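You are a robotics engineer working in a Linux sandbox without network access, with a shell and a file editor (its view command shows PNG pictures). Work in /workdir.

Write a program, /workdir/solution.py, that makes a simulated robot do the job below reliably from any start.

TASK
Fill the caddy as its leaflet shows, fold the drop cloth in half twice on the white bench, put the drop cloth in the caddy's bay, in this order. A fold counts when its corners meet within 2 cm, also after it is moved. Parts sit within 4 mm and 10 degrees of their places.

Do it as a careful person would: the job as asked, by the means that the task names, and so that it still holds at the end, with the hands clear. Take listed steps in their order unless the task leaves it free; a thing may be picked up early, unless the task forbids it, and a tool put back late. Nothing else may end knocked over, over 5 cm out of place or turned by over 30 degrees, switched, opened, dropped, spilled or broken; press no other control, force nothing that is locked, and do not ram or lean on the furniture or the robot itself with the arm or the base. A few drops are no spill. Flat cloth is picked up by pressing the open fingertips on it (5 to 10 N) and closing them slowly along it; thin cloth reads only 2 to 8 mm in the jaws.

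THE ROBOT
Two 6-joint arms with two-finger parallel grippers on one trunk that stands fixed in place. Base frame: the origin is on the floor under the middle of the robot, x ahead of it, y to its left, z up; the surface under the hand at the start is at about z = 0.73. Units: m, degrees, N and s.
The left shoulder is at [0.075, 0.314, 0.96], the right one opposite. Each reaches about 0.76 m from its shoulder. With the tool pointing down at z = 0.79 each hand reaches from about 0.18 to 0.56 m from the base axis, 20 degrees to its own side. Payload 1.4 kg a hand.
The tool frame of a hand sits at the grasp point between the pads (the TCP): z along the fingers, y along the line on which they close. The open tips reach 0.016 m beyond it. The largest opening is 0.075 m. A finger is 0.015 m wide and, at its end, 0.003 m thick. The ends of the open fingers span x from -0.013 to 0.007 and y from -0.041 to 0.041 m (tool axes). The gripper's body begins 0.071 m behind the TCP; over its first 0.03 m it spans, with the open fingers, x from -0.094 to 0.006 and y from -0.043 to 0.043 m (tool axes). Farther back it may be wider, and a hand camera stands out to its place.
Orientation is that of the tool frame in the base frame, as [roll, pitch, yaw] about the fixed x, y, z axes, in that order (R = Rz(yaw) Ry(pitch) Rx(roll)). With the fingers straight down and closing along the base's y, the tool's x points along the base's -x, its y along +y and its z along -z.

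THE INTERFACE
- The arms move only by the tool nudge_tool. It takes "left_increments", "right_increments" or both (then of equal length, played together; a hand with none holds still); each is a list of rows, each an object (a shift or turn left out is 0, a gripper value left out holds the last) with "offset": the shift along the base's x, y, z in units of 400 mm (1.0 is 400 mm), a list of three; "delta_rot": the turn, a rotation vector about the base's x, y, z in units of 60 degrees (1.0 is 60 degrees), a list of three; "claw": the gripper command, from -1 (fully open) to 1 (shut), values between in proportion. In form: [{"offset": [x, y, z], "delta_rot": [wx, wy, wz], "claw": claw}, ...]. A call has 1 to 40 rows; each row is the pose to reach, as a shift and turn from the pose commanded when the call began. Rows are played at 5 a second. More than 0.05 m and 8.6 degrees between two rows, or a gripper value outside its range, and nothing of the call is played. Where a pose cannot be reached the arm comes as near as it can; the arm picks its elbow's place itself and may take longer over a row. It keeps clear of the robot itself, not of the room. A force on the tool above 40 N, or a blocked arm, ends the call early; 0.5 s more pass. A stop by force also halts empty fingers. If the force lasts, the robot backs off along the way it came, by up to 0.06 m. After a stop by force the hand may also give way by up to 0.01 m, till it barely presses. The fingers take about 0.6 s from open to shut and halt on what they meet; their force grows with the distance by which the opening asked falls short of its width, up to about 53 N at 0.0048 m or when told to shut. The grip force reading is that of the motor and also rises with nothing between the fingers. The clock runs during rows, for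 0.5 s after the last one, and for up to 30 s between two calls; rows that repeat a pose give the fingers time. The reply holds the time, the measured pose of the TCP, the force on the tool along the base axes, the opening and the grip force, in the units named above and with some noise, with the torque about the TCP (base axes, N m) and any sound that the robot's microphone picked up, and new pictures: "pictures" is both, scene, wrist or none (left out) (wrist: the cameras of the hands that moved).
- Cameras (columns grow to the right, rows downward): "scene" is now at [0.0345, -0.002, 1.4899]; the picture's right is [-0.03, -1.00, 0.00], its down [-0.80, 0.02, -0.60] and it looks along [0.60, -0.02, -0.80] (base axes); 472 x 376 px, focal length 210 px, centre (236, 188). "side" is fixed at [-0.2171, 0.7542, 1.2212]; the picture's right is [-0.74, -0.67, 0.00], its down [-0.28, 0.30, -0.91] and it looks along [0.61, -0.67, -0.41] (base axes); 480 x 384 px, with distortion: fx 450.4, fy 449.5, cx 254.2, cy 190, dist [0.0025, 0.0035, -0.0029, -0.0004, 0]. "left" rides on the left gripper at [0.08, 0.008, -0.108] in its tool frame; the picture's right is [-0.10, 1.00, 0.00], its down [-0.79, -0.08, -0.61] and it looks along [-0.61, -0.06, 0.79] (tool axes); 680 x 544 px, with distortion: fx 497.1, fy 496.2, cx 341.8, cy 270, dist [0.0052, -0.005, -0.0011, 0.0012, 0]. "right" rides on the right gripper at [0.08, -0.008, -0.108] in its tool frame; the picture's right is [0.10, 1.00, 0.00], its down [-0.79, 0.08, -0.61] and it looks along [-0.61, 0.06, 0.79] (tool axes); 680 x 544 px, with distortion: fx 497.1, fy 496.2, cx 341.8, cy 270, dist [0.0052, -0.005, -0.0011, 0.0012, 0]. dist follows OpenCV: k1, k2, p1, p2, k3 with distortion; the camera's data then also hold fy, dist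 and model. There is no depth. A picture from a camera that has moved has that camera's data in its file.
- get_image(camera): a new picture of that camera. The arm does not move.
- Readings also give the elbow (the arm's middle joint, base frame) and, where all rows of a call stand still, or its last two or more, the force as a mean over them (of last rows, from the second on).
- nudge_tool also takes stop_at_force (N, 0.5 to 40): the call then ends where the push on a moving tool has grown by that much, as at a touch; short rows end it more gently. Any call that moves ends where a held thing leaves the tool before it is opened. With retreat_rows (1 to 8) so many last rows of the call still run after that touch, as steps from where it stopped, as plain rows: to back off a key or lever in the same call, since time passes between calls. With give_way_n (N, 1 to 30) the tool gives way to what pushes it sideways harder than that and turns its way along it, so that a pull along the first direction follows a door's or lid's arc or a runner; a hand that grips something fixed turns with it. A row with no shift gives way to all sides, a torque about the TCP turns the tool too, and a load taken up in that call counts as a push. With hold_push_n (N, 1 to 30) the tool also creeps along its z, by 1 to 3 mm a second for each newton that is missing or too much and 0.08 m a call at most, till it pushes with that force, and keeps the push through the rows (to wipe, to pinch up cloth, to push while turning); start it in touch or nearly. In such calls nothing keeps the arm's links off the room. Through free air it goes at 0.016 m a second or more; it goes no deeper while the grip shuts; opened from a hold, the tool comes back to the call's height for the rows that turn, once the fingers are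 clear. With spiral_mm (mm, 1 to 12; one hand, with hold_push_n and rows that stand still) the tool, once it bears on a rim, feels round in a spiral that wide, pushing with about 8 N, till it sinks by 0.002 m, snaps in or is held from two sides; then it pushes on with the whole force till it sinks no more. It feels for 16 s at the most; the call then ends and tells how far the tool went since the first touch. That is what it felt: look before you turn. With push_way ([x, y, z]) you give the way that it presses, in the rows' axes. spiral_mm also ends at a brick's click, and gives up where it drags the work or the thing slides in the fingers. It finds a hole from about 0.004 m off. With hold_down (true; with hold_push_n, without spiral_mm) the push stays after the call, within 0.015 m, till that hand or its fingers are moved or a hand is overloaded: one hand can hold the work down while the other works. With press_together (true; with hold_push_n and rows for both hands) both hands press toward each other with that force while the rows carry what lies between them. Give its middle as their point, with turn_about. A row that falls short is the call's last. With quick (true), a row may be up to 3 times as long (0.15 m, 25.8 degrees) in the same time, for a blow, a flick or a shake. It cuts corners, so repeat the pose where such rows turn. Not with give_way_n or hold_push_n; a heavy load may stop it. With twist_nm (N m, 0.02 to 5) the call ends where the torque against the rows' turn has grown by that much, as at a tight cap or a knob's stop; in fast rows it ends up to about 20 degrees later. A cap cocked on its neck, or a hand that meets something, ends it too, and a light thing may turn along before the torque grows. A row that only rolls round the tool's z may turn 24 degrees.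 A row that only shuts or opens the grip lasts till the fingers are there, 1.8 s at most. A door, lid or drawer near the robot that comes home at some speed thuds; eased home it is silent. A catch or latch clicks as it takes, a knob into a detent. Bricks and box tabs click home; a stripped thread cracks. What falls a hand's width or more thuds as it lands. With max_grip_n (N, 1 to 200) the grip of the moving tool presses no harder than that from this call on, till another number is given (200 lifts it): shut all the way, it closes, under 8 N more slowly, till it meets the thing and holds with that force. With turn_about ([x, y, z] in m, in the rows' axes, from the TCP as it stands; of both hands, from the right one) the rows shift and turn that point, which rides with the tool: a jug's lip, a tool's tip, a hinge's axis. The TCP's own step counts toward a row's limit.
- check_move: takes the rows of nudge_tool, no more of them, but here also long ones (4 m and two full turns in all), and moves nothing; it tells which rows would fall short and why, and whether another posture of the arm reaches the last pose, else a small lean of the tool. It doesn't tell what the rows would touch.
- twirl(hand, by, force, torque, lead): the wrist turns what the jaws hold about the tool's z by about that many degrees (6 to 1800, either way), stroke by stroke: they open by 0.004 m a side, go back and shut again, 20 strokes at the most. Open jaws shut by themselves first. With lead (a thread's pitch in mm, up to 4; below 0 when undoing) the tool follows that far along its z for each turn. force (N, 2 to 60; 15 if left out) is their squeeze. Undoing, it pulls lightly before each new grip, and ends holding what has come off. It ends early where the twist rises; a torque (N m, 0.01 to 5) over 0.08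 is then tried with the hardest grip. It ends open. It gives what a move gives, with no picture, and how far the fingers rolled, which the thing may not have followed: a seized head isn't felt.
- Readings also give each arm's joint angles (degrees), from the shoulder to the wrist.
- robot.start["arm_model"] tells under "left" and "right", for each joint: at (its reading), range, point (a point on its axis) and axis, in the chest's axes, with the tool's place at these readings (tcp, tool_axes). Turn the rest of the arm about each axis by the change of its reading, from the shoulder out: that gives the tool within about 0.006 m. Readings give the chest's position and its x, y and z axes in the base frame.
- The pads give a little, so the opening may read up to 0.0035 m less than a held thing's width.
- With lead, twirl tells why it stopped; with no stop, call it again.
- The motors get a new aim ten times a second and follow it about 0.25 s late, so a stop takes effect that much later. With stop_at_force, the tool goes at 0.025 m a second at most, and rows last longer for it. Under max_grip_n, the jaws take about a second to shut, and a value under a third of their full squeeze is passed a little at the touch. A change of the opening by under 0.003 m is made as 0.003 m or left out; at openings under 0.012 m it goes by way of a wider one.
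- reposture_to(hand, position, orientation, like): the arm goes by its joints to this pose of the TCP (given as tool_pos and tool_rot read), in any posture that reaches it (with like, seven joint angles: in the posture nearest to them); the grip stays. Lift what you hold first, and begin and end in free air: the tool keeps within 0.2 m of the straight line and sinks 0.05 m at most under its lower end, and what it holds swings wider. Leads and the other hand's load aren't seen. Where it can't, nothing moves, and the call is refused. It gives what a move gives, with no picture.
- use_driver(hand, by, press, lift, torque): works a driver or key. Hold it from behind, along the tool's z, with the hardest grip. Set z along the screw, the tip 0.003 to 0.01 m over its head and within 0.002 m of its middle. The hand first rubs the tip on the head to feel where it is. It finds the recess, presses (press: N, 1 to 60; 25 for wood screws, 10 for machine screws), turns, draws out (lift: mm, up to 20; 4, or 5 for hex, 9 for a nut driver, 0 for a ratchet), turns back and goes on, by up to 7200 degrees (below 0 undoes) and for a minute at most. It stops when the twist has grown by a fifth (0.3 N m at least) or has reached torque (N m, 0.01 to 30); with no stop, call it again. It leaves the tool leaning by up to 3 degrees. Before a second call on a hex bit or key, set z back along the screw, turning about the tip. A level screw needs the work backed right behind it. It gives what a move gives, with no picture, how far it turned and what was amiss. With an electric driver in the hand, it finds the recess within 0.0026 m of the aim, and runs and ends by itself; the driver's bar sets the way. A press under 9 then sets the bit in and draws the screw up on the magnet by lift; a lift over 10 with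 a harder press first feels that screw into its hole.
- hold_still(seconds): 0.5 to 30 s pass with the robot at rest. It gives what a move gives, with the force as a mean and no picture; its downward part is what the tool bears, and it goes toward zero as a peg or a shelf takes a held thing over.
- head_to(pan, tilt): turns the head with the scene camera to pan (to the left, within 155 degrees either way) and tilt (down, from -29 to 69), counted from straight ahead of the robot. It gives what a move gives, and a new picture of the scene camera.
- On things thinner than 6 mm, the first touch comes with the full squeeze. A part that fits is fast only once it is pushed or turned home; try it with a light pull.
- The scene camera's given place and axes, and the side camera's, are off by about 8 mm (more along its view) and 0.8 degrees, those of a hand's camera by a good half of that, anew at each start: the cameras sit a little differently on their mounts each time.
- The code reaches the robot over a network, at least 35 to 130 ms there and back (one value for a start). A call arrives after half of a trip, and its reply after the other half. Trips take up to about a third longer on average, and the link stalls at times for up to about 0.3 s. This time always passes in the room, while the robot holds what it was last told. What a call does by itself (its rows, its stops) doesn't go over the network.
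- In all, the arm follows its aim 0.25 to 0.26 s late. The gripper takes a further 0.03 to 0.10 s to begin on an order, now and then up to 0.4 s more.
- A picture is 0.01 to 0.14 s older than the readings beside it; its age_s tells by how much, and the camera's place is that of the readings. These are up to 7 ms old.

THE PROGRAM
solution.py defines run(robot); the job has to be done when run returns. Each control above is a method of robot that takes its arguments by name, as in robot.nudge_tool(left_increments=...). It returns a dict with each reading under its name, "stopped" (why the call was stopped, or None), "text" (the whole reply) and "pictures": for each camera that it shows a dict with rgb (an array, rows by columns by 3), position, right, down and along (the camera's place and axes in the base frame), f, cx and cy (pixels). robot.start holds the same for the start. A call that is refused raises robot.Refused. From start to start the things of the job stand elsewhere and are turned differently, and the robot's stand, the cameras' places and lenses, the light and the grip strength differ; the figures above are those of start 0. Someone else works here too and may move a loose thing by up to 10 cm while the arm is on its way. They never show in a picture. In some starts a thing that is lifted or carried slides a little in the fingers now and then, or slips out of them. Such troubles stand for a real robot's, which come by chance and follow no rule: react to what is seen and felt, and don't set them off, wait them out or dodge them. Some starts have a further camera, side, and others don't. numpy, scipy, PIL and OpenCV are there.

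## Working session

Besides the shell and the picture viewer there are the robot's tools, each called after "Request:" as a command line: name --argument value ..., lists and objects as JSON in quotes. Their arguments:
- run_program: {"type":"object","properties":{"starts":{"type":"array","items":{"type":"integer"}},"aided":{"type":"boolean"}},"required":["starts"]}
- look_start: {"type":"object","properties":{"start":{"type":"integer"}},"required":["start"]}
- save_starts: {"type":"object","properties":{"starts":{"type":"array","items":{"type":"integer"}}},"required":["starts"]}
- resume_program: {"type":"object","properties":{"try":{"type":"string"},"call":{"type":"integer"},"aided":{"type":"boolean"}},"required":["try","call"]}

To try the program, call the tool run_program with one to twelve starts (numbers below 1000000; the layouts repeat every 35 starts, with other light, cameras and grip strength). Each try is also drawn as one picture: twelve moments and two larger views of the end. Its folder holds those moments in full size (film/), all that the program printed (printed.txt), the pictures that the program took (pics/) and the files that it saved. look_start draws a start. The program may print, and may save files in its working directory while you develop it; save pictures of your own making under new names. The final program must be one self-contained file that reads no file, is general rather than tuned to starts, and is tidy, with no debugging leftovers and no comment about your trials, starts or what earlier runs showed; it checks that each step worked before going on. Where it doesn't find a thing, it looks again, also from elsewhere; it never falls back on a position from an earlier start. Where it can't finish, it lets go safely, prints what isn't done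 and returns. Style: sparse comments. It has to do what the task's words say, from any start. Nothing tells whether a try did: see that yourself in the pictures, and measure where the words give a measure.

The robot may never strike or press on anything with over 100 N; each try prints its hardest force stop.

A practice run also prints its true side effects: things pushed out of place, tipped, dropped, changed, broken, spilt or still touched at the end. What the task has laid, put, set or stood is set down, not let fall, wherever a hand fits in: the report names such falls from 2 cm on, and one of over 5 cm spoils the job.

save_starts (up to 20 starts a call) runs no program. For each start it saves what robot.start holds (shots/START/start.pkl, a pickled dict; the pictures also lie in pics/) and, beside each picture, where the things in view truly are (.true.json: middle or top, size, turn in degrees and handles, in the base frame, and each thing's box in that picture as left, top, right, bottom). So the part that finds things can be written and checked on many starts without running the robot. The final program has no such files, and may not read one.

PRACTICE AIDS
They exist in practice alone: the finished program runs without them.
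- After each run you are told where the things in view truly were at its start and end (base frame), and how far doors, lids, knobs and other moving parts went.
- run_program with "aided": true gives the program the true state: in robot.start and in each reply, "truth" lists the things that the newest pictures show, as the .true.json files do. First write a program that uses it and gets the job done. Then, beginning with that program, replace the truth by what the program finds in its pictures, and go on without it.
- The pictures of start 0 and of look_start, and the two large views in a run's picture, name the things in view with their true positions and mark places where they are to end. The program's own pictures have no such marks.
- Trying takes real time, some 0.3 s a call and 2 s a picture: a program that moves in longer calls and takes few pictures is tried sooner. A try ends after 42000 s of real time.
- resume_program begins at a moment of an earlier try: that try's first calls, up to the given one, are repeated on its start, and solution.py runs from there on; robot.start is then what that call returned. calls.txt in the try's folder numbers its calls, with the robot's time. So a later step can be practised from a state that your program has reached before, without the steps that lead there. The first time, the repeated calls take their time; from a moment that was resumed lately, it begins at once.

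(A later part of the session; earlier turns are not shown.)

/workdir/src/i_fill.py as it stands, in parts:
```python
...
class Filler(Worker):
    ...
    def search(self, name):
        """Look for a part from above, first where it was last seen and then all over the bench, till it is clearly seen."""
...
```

View /tmp/s.png

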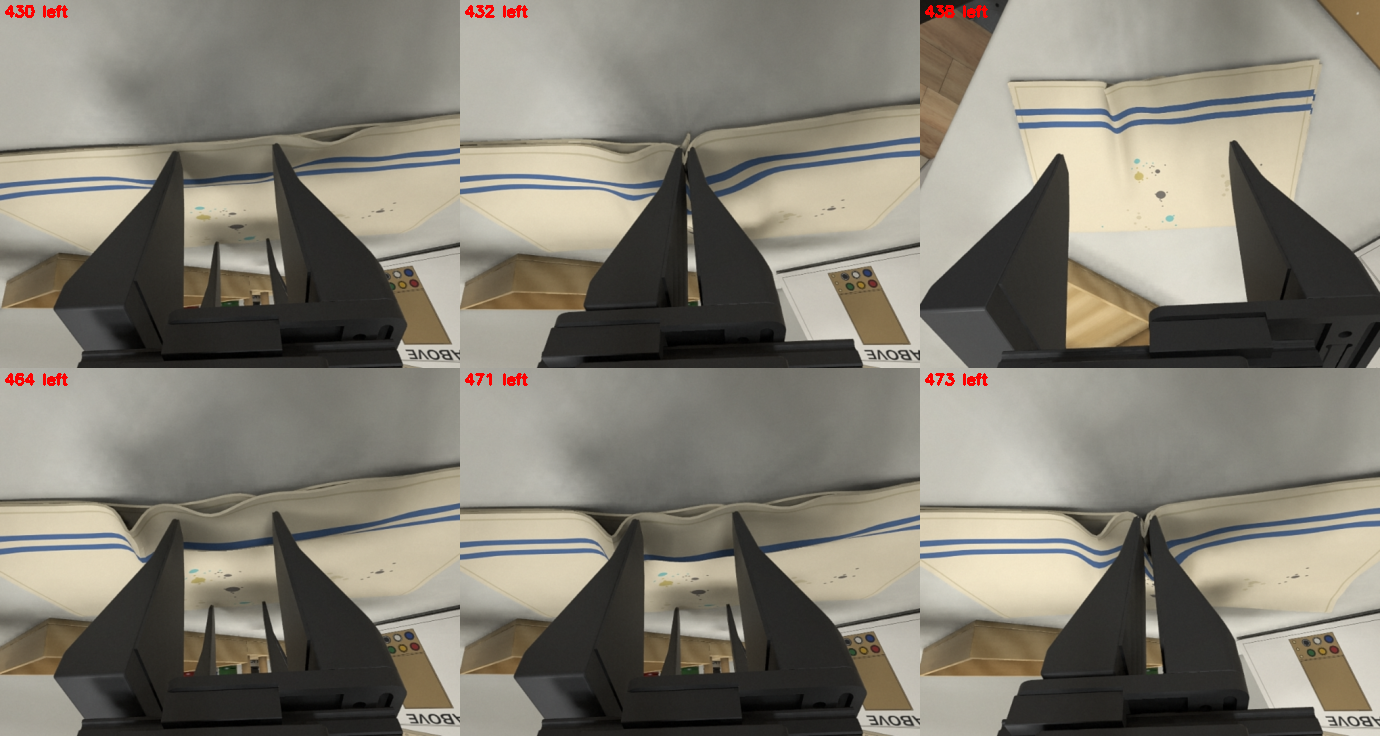

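```bash
cd /workdir; cat > /tmp/b3.py <<'E'
import re,glob,ast,numpy as np
rows=[]
for f in sorted(glob.glob('runs/04[0-3]_start*/log.txt')+glob.glob('runs/039_start*/log.txt')):
    half=None;k=0
    for l in open(f):
        if 'located Half' in l and 'xo,e' in l:
            loc=np.array(ast.literal_eval(re.search(r'share \S+ (\S+)',l).group(1)));xe=ast.literal_eval(l.split('xo,e ')[1]);half=(loc,xe,float(re.search(r'share (\S+)',l).group(1)));new=True
        m=re.search(r'set l seen (\[.*?\]) read (\[.*?\]) F (\S+) w (\S+)',l)
        if m and half: seen=ast.literal_eval(m.group(1));F=float(m.group(3));w0=float(m.group(4))
        m=re.search(r'led w \[(\S+?),(\S+?)\] moved (\S+)',l)
        if m and half and new and float(m.group(2))>30:
            new=False;k+=1;loc,xe,sh=half
            top=loc[:2].mean(0);bot=loc[2:].mean(0);p=np.array([19+seen[0],-.3+seen[1]])
            rows.append((float(m.group(1)),f[5:-8],k,xe[0],xe[1],*(p-top),*(p-bot),F,w0,sh,m.group(3)))
for r in sorted(rows): print('w %.1f %-12s #%d xo %4.1f e %4.1f | rel top %4.1f %4.1f | rel bot %4.1f %4.1f | F %2.0f w0 %.1f sh %.2f %s'%r)
E
python /tmp/b3.py; sed -n 1,250p src/b_arm.py
```

```text
w 2.1 040_start18  #1 xo  6.7 e -3.4 | rel top 15.4 -2.0 | rel bot  8.7  1.4 | F 13 w0 42.0 sh 0.85 [[-9,-20],[-7,18],[-5,7],[-2,-7]]
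w 2.2 039_start16  #1 xo  4.7 e -2.9 | rel top 17.3 -1.8 | rel bot 12.6  1.1 | F 12 w0 42.0 sh 0.88 [[-9,-19],[-9,17],[-3,6],[-3,-4]]
w 2.2 040_start2   #1 xo  7.1 e -2.9 | rel top 13.4 -2.2 | rel bot  6.2  0.7 | F 11 w0 42.0 sh 0.87 [[-9,-21],[-5,19],[-2,7],[-3,-4]]
w 2.2 041_start1   #1 xo  5.3 e -2.0 | rel top 18.2 -0.9 | rel bot 13.0  1.1 | F 12 w0 41.6 sh 0.88 [[-10,-20],[-9,19],[-9,16],[-7,-12]]
w 2.2 041_start7   #1 xo  2.4 e  0.5 | rel top 19.2 -1.5 | rel bot 16.8 -2.0 | F 11 w0 41.6 sh 0.92 [[-8,-17],[-9,22],[-9,19],[-9,-16]]
w 2.2 043_start30  #1 xo  2.1 e  0.8 | rel top 14.0 -1.1 | rel bot 11.9 -1.8 | F 11 w0 42.2 sh 0.95 [[-11,-20],[-12,24],[-12,21],[-11,-20]]
w 2.3 040_start10  #1 xo  4.0 e -5.5 | rel top 18.2 -1.4 | rel bot 14.3  4.0 | F 11 w0 41.8 sh 0.91 [[-17,-44],[-9,20],[-4,7],[-2,-4]]
w 2.3 040_start10  #2 xo 16.3 e -9.0 | rel top 17.6 -2.1 | rel bot  1.2  6.8 | F 10 w0 41.8 sh 0.91 [[-6,-12],[-13,24],[-3,5],[-6,-10]]
w 2.5 040_start13  #1 xo  2.5 e -0.9 | rel top 15.1 -0.3 | rel bot 12.5  0.7 | F  9 w0 42.0 sh 0.99 [[-11,-21],[-9,19],[-10,18],[-10,-18]]
w 2.5 040_start16  #1 xo  6.3 e -6.6 | rel top 20.2 -2.1 | rel bot 14.0  4.5 | F 11 w0 42.0 sh 0.90 [[-9,-21],[-9,18],[-4,5],[-4,-3]]
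w 2.6 040_start1   #1 xo  7.6 e -2.2 | rel top 15.1 -0.8 | rel bot  7.5  1.4 | F 10 w0 41.9 sh 0.83 [[-9,-18],[-11,20],[-11,19],[-9,-17]]
w 2.6 041_start1   #3 xo  8.2 e -9.9 | rel top 20.7 -9.1 | rel bot 12.5  0.8 | F 12 w0 41.9 sh 0.79 [[-10,-18],[-4,11],[-8,15],[-9,-15]]
w 2.7 040_start16  #2 xo  4.2 e -10.2 | rel top 20.6 -5.8 | rel bot 16.5  4.3 | F 10 w0 42.0 sh 0.88 [[-9,-20],[-8,18],[-3,6],[-1,-4]]
w 2.9 040_start7   #1 xo  4.6 e  0.6 | rel top 16.2 -1.4 | rel bot 11.6 -2.0 | F 11 w0 41.9 sh 0.94 [[-8,-18],[-7,22],[-9,16],[-9,-15]]
w 2.9 041_start7   #2 xo  2.8 e  0.3 | rel top 21.2 -1.4 | rel bot 18.4 -1.7 | F 11 w0 41.6 sh 0.85 [[-5,-13],[-7,29],[-6,16],[-6,-14]]
w 2.9 041_start9   #2 xo  3.2 e  0.2 | rel top 14.0  0.6 | rel bot 10.8  0.3 | F 12 w0 41.9 sh 0.76 [[-13,-24],[-8,18],[-9,16],[-11,-18]]
w 2.9 043_start24  #1 xo  4.3 e  2.5 | rel top 14.2 -2.5 | rel bot  9.8 -5.0 | F 10 w0 42.0 sh 0.90 [[-11,-20],[-9,18],[-9,16],[-11,-20]]
w 2.9 043_start24  #2 xo  3.9 e  1.6 | rel top 14.1 -2.0 | rel bot 10.1 -3.6 | F 13 w0 41.5 sh 0.97 [[-11,-17],[-10,19],[-9,16],[-10,-16]]
w 3.0 041_start15  #2 xo  3.4 e  1.3 | rel top 17.1  0.1 | rel bot 13.8 -1.2 | F 12 w0 42.2 sh 0.98 [[-9,-15],[-9,16],[-8,15],[-9,-16]]
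w 3.0 041_start15  #3 xo  4.2 e  0.8 | rel top 19.8 -0.0 | rel bot 15.6 -0.8 | F 12 w0 42.2 sh 0.96 [[-8,-17],[-11,34],[-7,15],[-10,-18]]
w 3.1 039_start3   #1 xo 12.5 e -0.0 | rel top 16.4 -3.5 | rel bot  3.9 -3.5 | F 14 w0 42.1 sh 0.87 [[-11,-21],[-7,18],[-11,18],[-13,-17]]
w 3.1 040_start14  #1 xo  5.6 e  0.9 | rel top 13.7 -0.5 | rel bot  8.1 -1.4 | F 12 w0 41.5 sh 0.88 [[-9,-19],[-10,20],[-10,18],[-9,-16]]
w 3.1 043_start24  #3 xo  4.0 e  0.5 | rel top 19.7 -2.8 | rel bot 15.7 -3.3 | F 11 w0 41.5 sh 0.89 [[-10,-16],[-10,33],[-7,14],[-9,-18]]
w 3.1 043_start28  #1 xo  2.7 e -0.1 | rel top 11.6  1.2 | rel bot  8.9  1.4 | F 13 w0 42.1 sh 0.88 [[-12,-21],[-10,18],[-10,17],[-11,-19]]
w 3.2 039_start1   #1 xo  3.3 e -0.5 | rel top 17.1  0.7 | rel bot 13.8  1.2 | F 12 w0 41.9 sh 0.91 [[-10,-19],[-11,19],[-10,18],[-10,-17]]
w 3.2 039_start12  #1 xo  6.1 e  0.0 | rel top 18.5 -0.2 | rel bot 12.4 -0.2 | F 12 w0 42.0 sh 0.89 [[-6,-16],[-9,24],[-10,20],[-7,-16]]
w 3.2 041_start9   #3 xo  3.6 e  1.7 | rel top 17.4 -1.8 | rel bot 13.8 -3.5 | F 10 w0 41.9 sh 0.74 [[-7,-10],[-8,13],[-8,14],[-8,-13]]
w 3.2 043_start26  #1 xo  3.9 e  0.3 | rel top 14.1 -1.5 | rel bot 10.2 -1.8 | F 11 w0 41.5 sh 0.89 [[-10,-20],[-9,18],[-9,18],[-9,-18]]
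w 3.2 043_start27  #1 xo  2.9 e  0.4 | rel top 14.7 -0.2 | rel bot 11.8 -0.5 | F 11 w0 41.9 sh 0.93 [[-9,-19],[-8,18],[-8,18],[-10,-18]]
w 3.4 041_start15  #1 xo  4.0 e  1.5 | rel top 14.6  0.7 | rel bot 10.6 -0.8 | F 12 w0 41.4 sh 0.87 [[-11,-20],[-8,19],[-9,17],[-11,-19]]
w 3.4 043_start21  #1 xo  3.2 e -0.3 | rel top -6.8 -1.1 | rel bot -9.9 -0.8 | F 12 w0 42.0 sh 0.61 [[-9,-18],[-9,20],[-9,19],[-10,-17]]
w 3.4 043_start23  #1 xo  5.7 e  1.2 | rel top 11.0 -0.2 | rel bot  5.2 -1.4 | F 10 w0 41.8 sh 0.92 [[-23,-44],[-10,19],[-10,18],[-12,-18]]
w 3.5 039_start7   #1 xo  5.1 e -0.9 | rel top 21.9 -4.1 | rel bot 16.8 -3.2 | F 13 w0 41.6 sh 0.89 [[-7,-17],[-8,20],[-8,18],[-10,-17]]
w 3.5 041_start19  #1 xo  4.4 e  1.6 | rel top 15.1 -0.3 | rel bot 10.7 -1.9 | F 13 w0 41.6 sh 0.90 [[-9,-20],[-9,21],[-9,17],[-11,-20]]
w 3.5 041_start19  #3 xo  6.1 e  7.3 | rel top 19.1  9.0 | rel bot 12.9  1.8 | F 11 w0 41.6 sh 0.79 [[-1,-4],[-8,20],[-8,16],[-3,-13]]
w 3.6 040_start6   #1 xo  5.8 e  0.1 | rel top 16.3 -3.2 | rel bot 10.4 -3.4 | F 12 w0 42.0 sh 0.88 [[-12,-22],[-10,17],[-11,17],[-11,-19]]
w 3.6 041_start2   #2 xo  3.2 e  0.3 | rel top 15.4 -1.5 | rel bot 12.3 -1.8 | F 12 w0 42.0 sh 0.87 [[-19,-34],[-9,17],[-9,15],[-8,-13]]
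w 3.6 041_start2   #3 xo  8.8 e  9.9 | rel top 24.6 10.9 | rel bot 15.8  1.0 | F 12 w0 41.7 sh 0.76 [[-2,-3],[-9,16],[-9,15],[-4,-7]]
w 3.7 039_start13  #1 xo  2.5 e -0.9 | rel top 13.1 -2.0 | rel bot 10.6 -1.2 | F  8 w0 42.0 sh 0.99 [[-9,-16],[-10,21],[-9,19],[-9,-16]]
w 3.7 043_start25  #1 xo  4.7 e  0.1 | rel top 10.7 -0.6 | rel bot  6.0 -0.7 | F 12 w0 41.8 sh 0.89 [[-10,-14],[-10,18],[-10,18],[-10,-14]]
w 3.8 040_start9   #1 xo  2.3 e  0.9 | rel top 17.3  0.3 | rel bot 14.9 -0.6 | F 11 w0 41.9 sh 0.90 [[-13,-20],[-6,20],[-6,20],[-12,-18]]
w 3.8 041_start1   #2 xo  5.9 e -3.8 | rel top 18.9 -1.9 | rel bot 13.1  1.8 | F 13 w0 41.9 sh 0.90 [[-8,-14],[-11,33],[-9,19],[-8,-14]]
w 3.8 041_start16  #2 xo  7.9 e -0.0 | rel top 18.3 -1.4 | rel bot 10.4 -1.4 | F 13 w0 41.9 sh 0.87 [[-7,-12],[-10,19],[-10,18],[-7,-12]]
w 3.8 041_start19  #2 xo  4.0 e -0.6 | rel top 15.8 -0.3 | rel bot 11.8  0.2 | F 11 w0 41.6 sh 0.84 [[-11,-27],[-8,15],[-8,17],[-7,-12]]
w 3.8 041_start7   #3 xo  4.2 e -7.4 | rel top 22.9 -8.4 | rel bot 18.6 -1.0 | F 12 w0 41.9 sh 0.82 [[-13,-34],[-5,7],[-8,17],[-7,-13]]
w 3.8 041_start9   #1 xo  2.8 e  0.5 | rel top 70.8 -0.5 | rel bot 68.0 -1.0 | F 12 w0 41.9 sh 0.52 [[-1,-21],[0,17],[1,15],[0,-22]]
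w 3.9 039_start2   #1 xo  6.8 e  0.1 | rel top 10.2 -1.5 | rel bot  3.4 -1.7 | F 12 w0 42.0 sh 0.87 [[-10,-18],[-10,18],[-10,18],[-11,-16]]
w 3.9 041_start16  #1 xo  8.6 e -0.1 | rel top 15.9 -2.0 | rel bot  7.3 -2.0 | F 11 w0 42.0 sh 0.90 [[-7,-17],[-8,19],[-9,19],[-7,-15]]
w 3.9 041_start2   #1 xo  3.7 e  1.1 | rel top  9.8 -0.2 | rel bot  6.2 -1.4 | F 12 w0 42.0 sh 0.92 [[-9,-18],[-9,19],[-9,18],[-9,-18]]
w 3.9 041_start3   #1 xo  4.6 e -0.2 | rel top 15.9 -1.3 | rel bot 11.3 -1.1 | F 13 w0 42.1 sh 0.98 [[-7,-14],[-9,20],[-9,19],[-6,-15]]
w 4.0 041_start12  #2 xo  4.7 e -0.2 | rel top 15.9 -0.2 | rel bot 11.2  0.0 | F 12 w0 42.0 sh 0.98 [[-7,-14],[-10,18],[-10,16],[-7,-12]]
w 4.0 041_start13  #1 xo  4.6 e -0.1 | rel top 15.5 -1.9 | rel bot 10.9 -1.9 | F 13 w0 42.0 sh 0.91 [[-9,-17],[-9,17],[-9,18],[-8,-17]]
w 4.0 041_start13  #2 xo  4.2 e  0.2 | rel top 18.4 -0.3 | rel bot 14.1 -0.5 | F 10 w0 42.0 sh 0.94 [[-9,-16],[-8,17],[-8,15],[-9,-15]]
w 4.0 041_start13  #3 xo  4.6 e  0.6 | rel top 15.9  0.6 | rel bot 11.3 -0.0 | F 10 w0 42.0 sh 0.98 [[-6,-13],[-9,19],[-10,17],[-7,-12]]
w 4.0 043_start22  #1 xo  5.7 e  1.9 | rel top 14.8 -2.9 | rel bot  9.1 -4.8 | F 11 w0 41.9 sh 0.87 [[-13,-22],[-8,16],[-8,16],[-13,-20]]
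w 4.0 043_start29  #1 xo  2.9 e -0.5 | rel top 19.0 -1.7 | rel bot 16.1 -1.2 | F 11 w0 41.9 sh 0.89 [[-8,-17],[-9,21],[-9,20],[-7,-18]]
w 4.1 040_start8   #1 xo  5.5 e -0.9 | rel top 13.8 -0.4 | rel bot  8.2  0.4 | F 12 w0 42.1 sh 0.87 [[-9,-16],[-10,18],[-11,18],[-8,-15]]
w 4.1 043_start30  #2 xo  3.2 e  1.2 | rel top 21.6 -5.9 | rel bot 18.4 -7.0 | F 11 w0 41.8 sh 0.78 [[-2,-13],[-2,11],[-3,15],[1,-4]]
w 4.2 041_start10  #2 xo  3.0 e -0.6 | rel top 19.9 -2.3 | rel bot 16.9 -1.8 | F 11 w0 41.8 sh 0.99 [[-21,-43],[-11,18],[-12,18],[-10,-15]]
w 4.2 041_start12  #1 xo  5.0 e  0.2 | rel top 14.3  1.4 | rel bot  9.3  1.1 | F 12 w0 41.6 sh 0.87 [[-8,-15],[-10,20],[-10,19],[-8,-13]]
w 4.2 041_start15  #4 xo  5.9 e -7.2 | rel top 22.4 -6.4 | rel bot 16.5  0.8 | F 12 w0 42.2 sh 0.85 [[-7,-17],[-6,11],[-7,16],[-8,-14]]
w 4.2 041_start18  #1 xo  8.2 e  0.7 | rel top 12.8 -1.9 | rel bot  4.6 -2.6 | F 13 w0 41.7 sh 0.87 [[-10,-19],[-7,18],[-10,17],[-10,-16]]
w 4.2 043_start20  #1 xo  7.8 e  0.5 | rel top 17.6 -2.0 | rel bot  9.8 -2.4 | F 12 w0 41.7 sh 0.89 [[-10,-20],[-11,18],[-11,18],[-11,-18]]
w 4.4 040_start12  #1 xo  9.0 e -0.4 | rel top 16.1 -0.6 | rel bot  7.1 -0.3 | F 11 w0 41.6 sh 0.87 [[-7,-16],[-9,19],[-9,18],[-8,-15]]
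w 4.5 041_start18  #2 xo  6.4 e  0.7 | rel top 14.7 -2.0 | rel bot  8.4 -2.7 | F 12 w0 41.4 sh 0.93 [[-13,-25],[-13,32],[-11,18],[-10,-27]]
w 4.6 041_start10  #1 xo  2.5 e -0.4 | rel top 15.2  1.9 | rel bot 12.8  2.2 | F 12 w0 42.2 sh 0.92 [[-6,-14],[-13,23],[-12,23],[-6,-13]]
w 5.1 039_start8   #1 xo  6.2 e -1.9 | rel top 12.9  0.2 | rel bot  6.7  2.1 | F 13 w0 42.1 sh 0.86 [[-10,-17],[-11,19],[-12,20],[-9,-16]]
w 5.1 041_start1   #4 xo  8.1 e -6.7 | rel top 21.2 -6.9 | rel bot 13.1 -0.2 | F 11 w0 41.9 sh 0.72 [[-6,-13],[-5,11],[-9,15],[-5,-9]]
w 7.3 041_start3   #2 xo  5.0 e -0.8 | rel top 14.0 -1.8 | rel bot  9.0 -1.0 | F 12 w0 41.6 sh 1.00 [[-11,-18],[-9,17],[-11,15],[-11,-17]]
w 24.3 039_start19  #1 xo  4.3 e -0.4 | rel top 16.6  0.8 | rel bot 12.3  1.2 | F 14 w0 42.1 sh 0.84 [[-6,-12],[-6,10],[-5,10],[-6,-11]]
w 24.7 039_start10  #1 xo  5.5 e -2.4 | rel top 15.1 -1.3 | rel bot  9.6  1.1 | F 11 w0 42.2 sh 0.87 [[-6,-11],[-4,9],[-3,7],[-4,-6]]
w 25.1 039_start15  #1 xo  5.9 e -1.1 | rel top 14.5 -0.9 | rel bot  8.6  0.2 | F 12 w0 42.2 sh 0.88 [[-4,-8],[-4,10],[-4,9],[-4,-7]]
w 25.4 039_start5   #1 xo  5.7 e  0.2 | rel top 17.1 -0.7 | rel bot 11.4 -1.0 | F 12 w0 41.9 sh 0.89 [[-4,-9],[-5,10],[-5,10],[-3,-8]]


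class Arm:
    """One arm: its calibration, and commands that lead each joint by its friction lag."""

    def __init__(self, name, start):
        self.name = name
        self.side = 1 if name == 'left' else -1
        self.base = np.array([0.06, 0.3 * self.side, 0])
        self.offsets, self.shift, self.tilt = np.zeros(6), np.zeros(3), np.zeros(3)
        self.read(start)
        self.aim = self.q.copy()
        self.opening = OPEN
        self.lag = np.stack([np.zeros(6), radians([0.25, 1.1, 0.8, 0.6, 0.7, 0.7])], 1)
        self.lag_cov = np.tile(np.diag(radians([0.3, 0.25]) ** 2), (6, 1, 1))
        camera = start['pictures'][name]
        p, R = forward(self.base, self.q)[:2]
        self.eye = R.T @ (camera['position'] - p), R.T @ camera_axes(camera)
        self.attempt, self.failures, self.shyness = None, [], 0

    @contextmanager
    def wary(self):
        """If the step fails, keep away from the pose that was attempted, and from the trunk if the arm was stopped."""
        try:
            yield
        except Trouble as trouble:
            log('TROUBLE', trouble)  #D
            self.failures.append(self.attempt)
            self.shyness += 0.005 * isinstance(trouble, Blocked)

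    def take_heart(self):
        self.failures, self.shyness = [], 0

    def read(self, reply):
        R = Rotation.from_euler('xyz', reply[self.name + '_tool_rot'], degrees=True).as_matrix()
        self.q = inverse(self.base, np.array(reply[self.name + '_tool_pos']), R)
        self.width = reply[self.name + '_width']
        self.force = np.array(reply[self.name + '_contact_force'])

    @property
    def mount(self):
        """The shift and turn by which the whole arm is off."""
        pivot, R = self.base + 0.96 * UP, turn(self.tilt + [0.002 * self.side, -0.015, 0])
        return pivot - R @ pivot + self.shift, R

    def chain(self, q=None):
        """Like forward, but as the arm truly stands."""
        origin, M = self.mount
        p, R, points, axes = forward(self.base, (self.q if q is None else q) + self.offsets)
        return p @ M.T + origin, M @ R, points @ M.T + origin, axes @ M.T

    def pose(self, q=None):
        return self.chain(q)[:2]

    def joints(self, p, R):
        origin, M = self.mount
        return inverse(self.base, (p - origin) @ M, M.T @ R) - self.offsets

    def slack(self, p, R):
        """How far the joints stay from their limits, in radians; negative out of reach."""
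        return margins(self.joints(p, R)).min(-1)

    def jacobian(self, point):
        """How a point that rides with the tool moves with each joint."""
        _, _, origins, axes = self.chain()
        return np.cross(axes, point - origins).T

    def raised(self, p, R, z):
        """The pose lifted to at least that height, and drawn in as far as the reach demands."""
        if z <= p[2]:
            return p, R
        points = at_height(p, z) - np.outer(np.arange(0, 0.15, 0.005), level(bearing(p - self.base)))
        return points[np.argmax(self.slack(points, R) > 0.03)], R

    def line(self, poses, start=None):
        """Joint path along straight lines through the poses."""
        q = self.q if start is None else start
        path, (p0, R0) = [q[None]], self.pose(q)
        for p, R in poses:
            w = turn_of(R @ R0.T)
            t = np.linspace(0, 1, 2 + int(max(norm(p - p0) / 0.01, norm(w) / 0.04)))[1:, None]
            path.append(self.joints(p0 + t * (p - p0), turn(t * w) @ R0))
            p0, R0 = p, R
        return self.checked(np.vstack(path))

    def arc(self, pose, start=None):
        """Joint path that turns all joints evenly."""
        q, goal = self.q if start is None else start, self.joints(*pose)
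        return self.checked(np.linspace(q, goal, 2 + int(np.abs(goal - q).max() / 0.03)))

    def checked(self, path):
        if (margins(path[1:]) + [0, 0, 0.2, 0, 0, 0]).min() < -0.07:
            raise Trouble(f'the {self.name} hand cannot reach')
        return path

    def effort(self, path):
        """Progress along a joint path, in rows at full speed."""
        p, R = forward(self.base, path)[:2]
        shifts, turns = norm(np.diff(p, axis=0), axis=1), norm(turn_of(R[1:] @ R[:-1].mT), axis=1)
        return np.r_[0, np.cumsum(np.maximum(shifts / 0.04, turns / 0.125) + 1e-6)]

    def lead(self, path):
        """Commands that drag the joints along the path."""
        middle, half = self.lag.T
        aims, aim, q = [], self.aim, self.q
        for goal in path:
            moving = np.abs(goal - q) > 0.08 * half + radians(0.02)
            aim = np.where(moving, goal + middle + half * np.sign(goal - q), aim)
            q = np.where(moving, goal, q)
            aims.append(np.clip(aim, JOINT_LOW, JOINT_HIGH))
        return aims

    def pushing(self, force):
        """The command with which the fingertips press with this force where they are."""
        p, R, origins, axes = forward(self.base, self.q + self.offsets)
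        give = np.cross(axes, p + 0.014 * R[:, 2] - origins) @ force / STIFFNESS
        middle, half = self.lag.T
        return self.q + middle + give + np.clip(give, -half, half)

    def learn(self, before, aims):
        """Update each joint's dead band from the lag that is left after a free move."""
        middle, half = self.lag.T
        if np.abs(self.aim - self.q - middle).max() > radians(5):
            return
        q, way = before, np.zeros(6)
        for aim in aims:
            dragged = np.clip(q, aim - middle - half, aim - middle + half)
            way = np.where(np.abs(dragged - q) > 1e-4, np.sign(dragged - q), way)
            q = dragged
        for j in np.flatnonzero(way):
            h = np.array([1, way[j]])
            travel = min(np.abs(self.q - before).max(), 0.5)
            cov = self.lag_cov[j] + np.diag(radians([0.3, 0.15]) ** 2) * (travel + 0.02)
            gain = cov @ h / (h @ cov @ h + radians(0.15) ** 2)
            self.lag[j] += gain * (self.aim[j] - self.q[j] - h @ self.lag[j])
            self.lag_cov[j] = cov - np.outer(gain, h @ cov)
        self.lag[:, 1] = np.clip(self.lag[:, 1], radians(0.1), radians(2))
        self.lag[:, 0] = np.clip(self.lag[:, 0], *(self.aim - self.q + np.outer([-1.2, 1.2], self.lag[:, 1])))

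    def forget_aim(self):
        """The robot has reset its command to about where the arm is."""
        self.aim = self.q.copy()
        self.lag[:, 0] = 0
        self.lag_cov[:] = np.diag(radians([0.6, 0.1]) ** 2)


def camera_axes(picture):
    u, _, vt = np.linalg.svd(np.c_[picture['right'], picture['down'], picture['along']])
    return u @ vt


class Body:
    """Plays joint paths on the robot."""

    def __init__(self, robot):
        self.robot = robot
        self.left, self.right = self.arms = Arm('left', robot.start), Arm('right', robot.start)
        self.reply = robot.start

    def call(self, control, **arguments):
        self.reply = getattr(self.robot, control)(**arguments)
        for arm in self.arms:
            arm.read(self.reply)
        return self.reply

    def send(self, aims, openings=None, **options):
        """One call through the commanded joint angles; steps that are too long are split."""
        poses = {arm: [forward(arm.base, q)[:2] for q in [arm.aim, *aims[arm]]] for arm in aims}
        count = len(next(iter(aims.values())))
        widths = {arm: np.r_[arm.opening, np.broadcast_to((openings or {}).get(arm, arm.opening), count)] for arm in aims}
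        rows = {arm: [] for arm in aims}
        for i in range(count):
            steps = {arm: (way[i + 1][0] - way[i][0], turn_of(way[i + 1][1] @ way[i][1].T)) for arm, way in poses.items()}
            parts = 1 + int(max(max(norm(d) / 0.049, norm(w) / 0.147) for d, w in steps.values()))
            for arm, (d, w) in steps.items():
                p, R = poses[arm][i]
                rows[arm] += [(p + t * d, turn(t * w) @ R, widths[arm][i + 1]) for t in np.arange(1, parts + 1) / parts]
        origin = {arm: poses[arm][0] for arm in aims}
        total = len(next(iter(rows.values())))
        for first in range(0, total, 40):
            arguments = dict(options)
            if first + 40 < total:
                arguments.pop('pictures', None)
            for arm in aims:
                p0, R0 = origin[arm]
                arguments[arm.name + '_increments'] = [
                    {'offset': ((p - p0) / 0.4).tolist(), 'delta_rot': (turn_of(R @ R0.T) * 3 / pi).tolist(),
                     'claw': float(np.clip(1 - 2 * width / OPEN, -1, 1))} for p, R, width in rows[arm][first:first + 40]]
                origin[arm] = rows[arm][first:first + 40][-1][:2]
            reply = self.call('nudge_tool', **arguments)
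            short = [arm for arm in self.arms if reply['stopped'] or f'{arm.name} hand out of reach' in reply['text']]
            for arm in aims:
                arm.aim, arm.opening = aims[arm][-1], widths[arm][-1]
            for arm in short:
                arm.forget_aim()
            if short:
                return False
        return True

    def move(self, paths, speed=1.0, openings=None, free=True, rest=0, **options):
        """Run joint paths together, easing in and out. False if the robot stopped short."""
        efforts = {arm: arm.effort(path) for arm, path in paths.items()}
        length = max(effort[-1] for effort in efforts.values()) / speed
        pace = [1.0]
        while sum(pace) < length:
            i = np.arange(len(pace) + 1)
            pace = np.minimum(1, np.minimum(0.5 * (i + 1), 0.25 * 2.0 ** i[::-1]))
        t = np.r_[np.cumsum(pace) / sum(pace), np.ones(rest)]
        before = {arm: arm.q for arm in paths}
        aims = {arm: arm.lead(np.stack([np.interp(t * efforts[arm][-1], efforts[arm], joint) for joint in path.T], 1))
                for arm, path in paths.items()}
        done = self.send(aims, openings, **options)
        if done and free:
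            for arm in paths:
                arm.learn(before[arm], aims[arm])
        return done

    def reach(self, goals, within=0.002, tries=3, speed=0.5, **options):
        """Straight to the goal poses, then correct what is left."""
        for _ in range(tries):
            if not self.move({arm: arm.line([pose]) for arm, pose in goals.items()}, speed, **options):
                return False
            goals = {arm: (p, R) for arm, (p, R) in goals.items()
                     if norm(arm.pose()[0] - p) > within or norm(turn_of(arm.pose()[1] @ R.T)) > 10 * within}
            if not goals:
                break
        return True

    def inch(self, arm, *steps, free=True, **options):
        """Turn a few joints by these steps in turn, while their friction holds the others."""
        middle, half = arm.lag.T
        before, q, aims = arm.q, arm.q, []
        for step in steps:
            rows = 2 + int(np.abs(step).max() / 0.015)
            aims += list(q + middle + half * np.sign(step) + np.outer(np.arange(1, rows + 1) / rows, step))
            q = q + step
        done = self.send({arm: aims + aims[-1:]}, **options)
        if done and free:
            arm.learn(before, aims)
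        return done

    def ease(self, *arms):
        """Stop pushing, without moving."""
        return self.send({arm: [arm.q + arm.lag[:, 0]] * 2 for arm in arms})

    def grip(self, openings, rows=1, **options):
        """Change the openings evenly over some rows while the arms stand still."""
        ramps = {arm: np.linspace(min(arm.opening, arm.width) if width < arm.width else arm.width, width, rows + 1)[1:]
                 for arm, width in openings.items()}
        return self.send({arm: [arm.aim] * rows for arm in openings}, ramps, **options)
```

```bash
cd /workdir; cat > /tmp/b4.py <<'E'
import re,glob,ast,numpy as np
rows=[];one=[]
for f in sorted(glob.glob('runs/04[0-3]_start*/log.txt')+glob.glob('runs/03[5-9]_start*/log.txt')):
    half=None;k=0;S={};w=None;site=None;done=False
    for l in open(f):
        m=re.search(r'set (\w) seen (\[.*?\]) read',l)
        if m: S[m.group(1)]=ast.literal_eval(m.group(2))
        if 'located Half' in l and 'xo,e' in l:
            loc=np.array(ast.literal_eval(re.search(r'share \S+ (\S+)',l).group(1)));xe=ast.literal_eval(l.split('xo,e ')[1])
            if half is None and len(S)==2: one.append((f[5:-8],S['l'][0],S['r'][0],sheet[:,0].mean(),*xe))
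            half=(loc,xe);k+=1
        if 'located Sheet' in l and '[[' in l: sheet=np.array(ast.literal_eval(re.search(r'share \S+ (\S+)',l).group(1)))
        m=re.search(r'pinched w \[(\S+?),(\S+?)\]',l)
        if m and half: w=(float(m.group(1)),float(m.group(2)))
        m=re.search(r'SITE \S+ \S+ (\S+)',l)
        if m: site=np.radians(float(m.group(1)))
        m=re.search(r'carried 12 w \S+ (\d+) (\S+)',l)
        if m and w and not done:
            done=True;c=np.array(ast.literal_eval(m.group(2)))[:,:2]@np.array([[np.cos(site),-np.sin(site)],[np.sin(site),np.cos(site)]])
            loc,xe=half;p=np.array([19+S['l'][0],-.3+S['l'][1]])
            if int(m.group(1))<45: rows.append(((p-loc.mean(0))[1],f[5:-8],k,*w,(p-loc[:2].mean(0))[0],*xe,S['r'][1],c[0,1]-c[1,1],c[3,1]-c[2,1],c[0,1]-c[3,1],c[1,1]-c[2,1],int(m.group(1))))
for r in sorted(rows): print('y %4.1f %-12s #%d w %.1f %.1f x %4.1f xo %4.1f e %4.1f C %4.1f| c0-c1 %3.0f c3-c2 %3.0f | c0-c3 %3.0f c1-c2 %3.0f | %d'%r)
a=np.array([r[1:] for r in one if r[0]>='039']);print(len(a))
X=np.c_[a[:,0]-a[:,2],a[:,1]-a[:,2],np.ones(len(a))]
print('xo',np.linalg.lstsq(X,a[:,3],rcond=None)[0],a[:,3].std(),X.std(0),X.mean(0));print('e',np.linalg.lstsq(X,a[:,4],rcond=None)[0],a[:,4].std())
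E
python /tmp/b4.py
```

```text
y -6.5 043_start30  #2 w 4.1 3.0 x 21.6 xo  3.2 e  1.2 C  1.0| c0-c1  34 c3-c2  -2 | c0-c3  29 c1-c2  -7 | 35
y -4.7 041_start7   #3 w 3.8 1.9 x 22.9 xo  4.2 e -7.4 C -0.2| c0-c1  19 c3-c2   5 | c0-c3  17 c1-c2   3 | 26
y -3.9 043_start22  #1 w 3.8 2.5 x 14.8 xo  5.7 e  1.9 C  0.2| c0-c1  13 c3-c2   4 | c0-c3  13 c1-c2   5 | 18
y -3.5 039_start3   #1 w 3.1 1.8 x 16.4 xo 12.5 e -0.0 C  1.1| c0-c1   8 c3-c2   4 | c0-c3   8 c1-c2   4 | 15
y -3.3 040_start6   #1 w 3.4 3.2 x 16.3 xo  5.8 e  0.1 C  1.0| c0-c1  13 c3-c2   5 | c0-c3   8 c1-c2  -0 | 15
y -3.2 037_start7   #1 w 4.2 2.9 x 20.0 xo  4.3 e -1.3 C  1.4| c0-c1  -2 c3-c2   3 | c0-c3  11 c1-c2  16 | 22
y -3.1 043_start24  #3 w 3.1 3.4 x 19.7 xo  4.0 e  0.5 C -1.2| c0-c1  -8 c3-c2   2 | c0-c3   4 c1-c2  15 | 29
y -2.8 041_start15  #4 w 4.2 3.0 x 22.4 xo  5.9 e -7.2 C -1.1| c0-c1  12 c3-c2   6 | c0-c3   8 c1-c2   1 | 15
y -2.7 041_start9   #3 w 3.2 2.9 x 17.4 xo  3.6 e  1.7 C  1.1| c0-c1   7 c3-c2   1 | c0-c3  10 c1-c2   3 | 12
y -2.3 041_start18  #2 w 4.2 3.6 x 14.7 xo  6.4 e  0.7 C  0.5| c0-c1   5 c3-c2  13 | c0-c3   6 c1-c2  14 | 22
y -2.2 043_start20  #1 w 4.2 3.4 x 17.6 xo  7.8 e  0.5 C -0.6| c0-c1  11 c3-c2   3 | c0-c3   6 c1-c2  -2 | 13
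y -2.0 041_start10  #2 w 4.2 2.7 x 19.9 xo  3.0 e -0.6 C -0.4| c0-c1  20 c3-c2   2 | c0-c3  20 c1-c2   1 | 24
y -1.6 043_start26  #1 w 3.2 4.6 x 14.1 xo  3.9 e  0.3 C  0.7| c0-c1  19 c3-c2  16 | c0-c3   6 c1-c2   3 | 23
y -1.6 039_start13  #1 w 3.7 2.0 x 13.1 xo  2.5 e -0.9 C -1.0| c0-c1  10 c3-c2   2 | c0-c3  14 c1-c2   6 | 16
y -1.4 043_start29  #1 w 4.0 3.3 x 19.0 xo  2.9 e -0.5 C -0.9| c0-c1   4 c3-c2   4 | c0-c3   8 c1-c2   9 | 14
y -1.4 041_start16  #2 w 3.6 2.0 x 18.3 xo  7.9 e -0.0 C  0.8| c0-c1   9 c3-c2   4 | c0-c3  11 c1-c2   6 | 22
y -1.4 041_start3   #2 w 3.9 2.1 x 14.0 xo  5.0 e -0.8 C -0.1| c0-c1  -6 c3-c2   4 | c0-c3   9 c1-c2  20 | 21
y -1.1 035_start0   #1 w 3.0 1.9 x 14.2 xo  3.7 e -1.6 C -0.8| c0-c1  11 c3-c2   2 | c0-c3  12 c1-c2   4 | 15
y -1.0 043_start21  #1 w 3.4 1.9 x -6.8 xo  3.2 e -0.3 C -3.4| c0-c1   6 c3-c2   3 | c0-c3  11 c1-c2   7 | 15
y -0.9 040_start14  #1 w 3.1 2.6 x 13.7 xo  5.6 e  0.9 C -0.3| c0-c1  14 c3-c2   1 | c0-c3  14 c1-c2   1 | 17
y -0.8 039_start5   #1 w 4.0 3.0 x 17.1 xo  5.7 e  0.2 C -0.5| c0-c1   8 c3-c2   4 | c0-c3   4 c1-c2   0 | 10
y -0.8 036_start1   #1 w 2.9 1.9 x 12.4 xo  3.2 e  0.1 C  0.5| c0-c1   9 c3-c2   2 | c0-c3   8 c1-c2   2 | 12
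y -0.8 043_start23  #1 w 3.1 3.1 x 11.0 xo  5.7 e  1.2 C  0.2| c0-c1  17 c3-c2   5 | c0-c3  14 c1-c2   2 | 22
y -0.7 043_start25  #1 w 3.7 2.2 x 10.7 xo  4.7 e  0.1 C  0.3| c0-c1   7 c3-c2   1 | c0-c3   8 c1-c2   2 | 12
y -0.5 036_start3   #1 w 6.0 2.6 x 12.3 xo 11.4 e -2.1 C -1.5| c0-c1  11 c3-c2   1 | c0-c3  12 c1-c2   2 | 15
y -0.4 040_start12  #1 w 4.4 2.4 x 16.1 xo  9.0 e -0.4 C  0.6| c0-c1   9 c3-c2   1 | c0-c3   9 c1-c2   1 | 17
y -0.4 039_start16  #1 w 3.9 2.1 x 17.3 xo  4.7 e -2.9 C -0.7| c0-c1   4 c3-c2  34 | c0-c3  -1 c1-c2  29 | 41
y -0.3 039_start15  #1 w 4.2 2.3 x 14.5 xo  5.9 e -1.1 C  0.6| c0-c1  10 c3-c2   2 | c0-c3   7 c1-c2  -0 | 12
y -0.3 043_start27  #1 w 3.2 2.5 x 14.7 xo  2.9 e  0.4 C  0.1| c0-c1   9 c3-c2   7 | c0-c3   6 c1-c2   4 | 14
y -0.1 040_start9   #1 w 3.8 1.9 x 17.3 xo  2.3 e  0.9 C  0.6| c0-c1  17 c3-c2  11 | c0-c3   9 c1-c2   3 | 21
y -0.1 041_start12  #2 w 4.0 3.2 x 15.9 xo  4.7 e -0.2 C  0.5| c0-c1  11 c3-c2   0 | c0-c3  16 c1-c2   4 | 17
y  0.0 040_start8   #1 w 3.9 4.6 x 13.8 xo  5.5 e -0.9 C  0.3| c0-c1   9 c3-c2   0 | c0-c3   8 c1-c2  -0 | 11
y  0.2 037_start3   #1 w 2.6 1.8 x 12.9 xo  7.6 e -0.8 C -0.8| c0-c1  -4 c3-c2   2 | c0-c3  11 c1-c2  17 | 33
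y  0.3 041_start13  #3 w 4.0 2.7 x 15.9 xo  4.6 e  0.6 C  1.0| c0-c1   9 c3-c2  -0 | c0-c3  13 c1-c2   4 | 14
y  0.4 036_start15  #1 w 5.7 2.7 x 18.3 xo  6.9 e -0.6 C  1.1| c0-c1   5 c3-c2   4 | c0-c3   5 c1-c2   4 | 16
y  0.5 036_start13  #1 w 3.2 2.0 x 17.2 xo  6.7 e -0.9 C  0.7| c0-c1  10 c3-c2   4 | c0-c3  11 c1-c2   5 | 16
y  1.0 039_start19  #1 w 4.3 3.2 x 16.6 xo  4.3 e -0.4 C -1.0| c0-c1  14 c3-c2   1 | c0-c3  14 c1-c2   1 | 16
y  1.1 036_start18  #1 w 6.6 2.1 x 15.5 xo  8.1 e -0.3 C -0.7| c0-c1  15 c3-c2  -1 | c0-c3  18 c1-c2   2 | 21
y  1.2 039_start8   #1 w 3.9 2.1 x 12.9 xo  6.2 e -1.9 C  1.0| c0-c1   5 c3-c2   4 | c0-c3   8 c1-c2   7 | 15
y  1.3 043_start28  #1 w 3.1 3.1 x 11.6 xo  2.7 e -0.1 C -0.8| c0-c1  11 c3-c2   7 | c0-c3   7 c1-c2   2 | 15
y  1.4 036_start5   #1 w 4.0 2.0 x 16.4 xo  5.3 e  0.4 C  0.1| c0-c1  18 c3-c2   7 | c0-c3  15 c1-c2   4 | 23
y  3.5 035_start4   #1 w 3.5 2.1 x 12.5 xo  5.2 e  1.4 C -0.2| c0-c1  12 c3-c2   1 | c0-c3  12 c1-c2   2 | 14
y  3.7 035_start10  #1 w 3.8 3.0 x 13.1 xo  4.1 e -0.5 C  0.9| c0-c1  16 c3-c2   5 | c0-c3  10 c1-c2  -1 | 17
y  5.4 041_start19  #3 w 3.5 1.9 x 19.1 xo  6.1 e  7.3 C  0.5| c0-c1   9 c3-c2   1 | c0-c3  11 c1-c2   4 | 13
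y  6.0 041_start2   #3 w 3.4 2.2 x 24.6 xo  8.8 e  9.9 C -0.6| c0-c1  10 c3-c2   1 | c0-c3  13 c1-c2   4 | 15
47
xo [-0.39056053  0.35228467  5.06550522] 2.072392851798739 [1.74657137 1.78598044 0.        ] [1.14734043 1.24308511 1.        ]
e [-0.22799155 -0.10121331 -0.05728017] 1.7149912859574281
```

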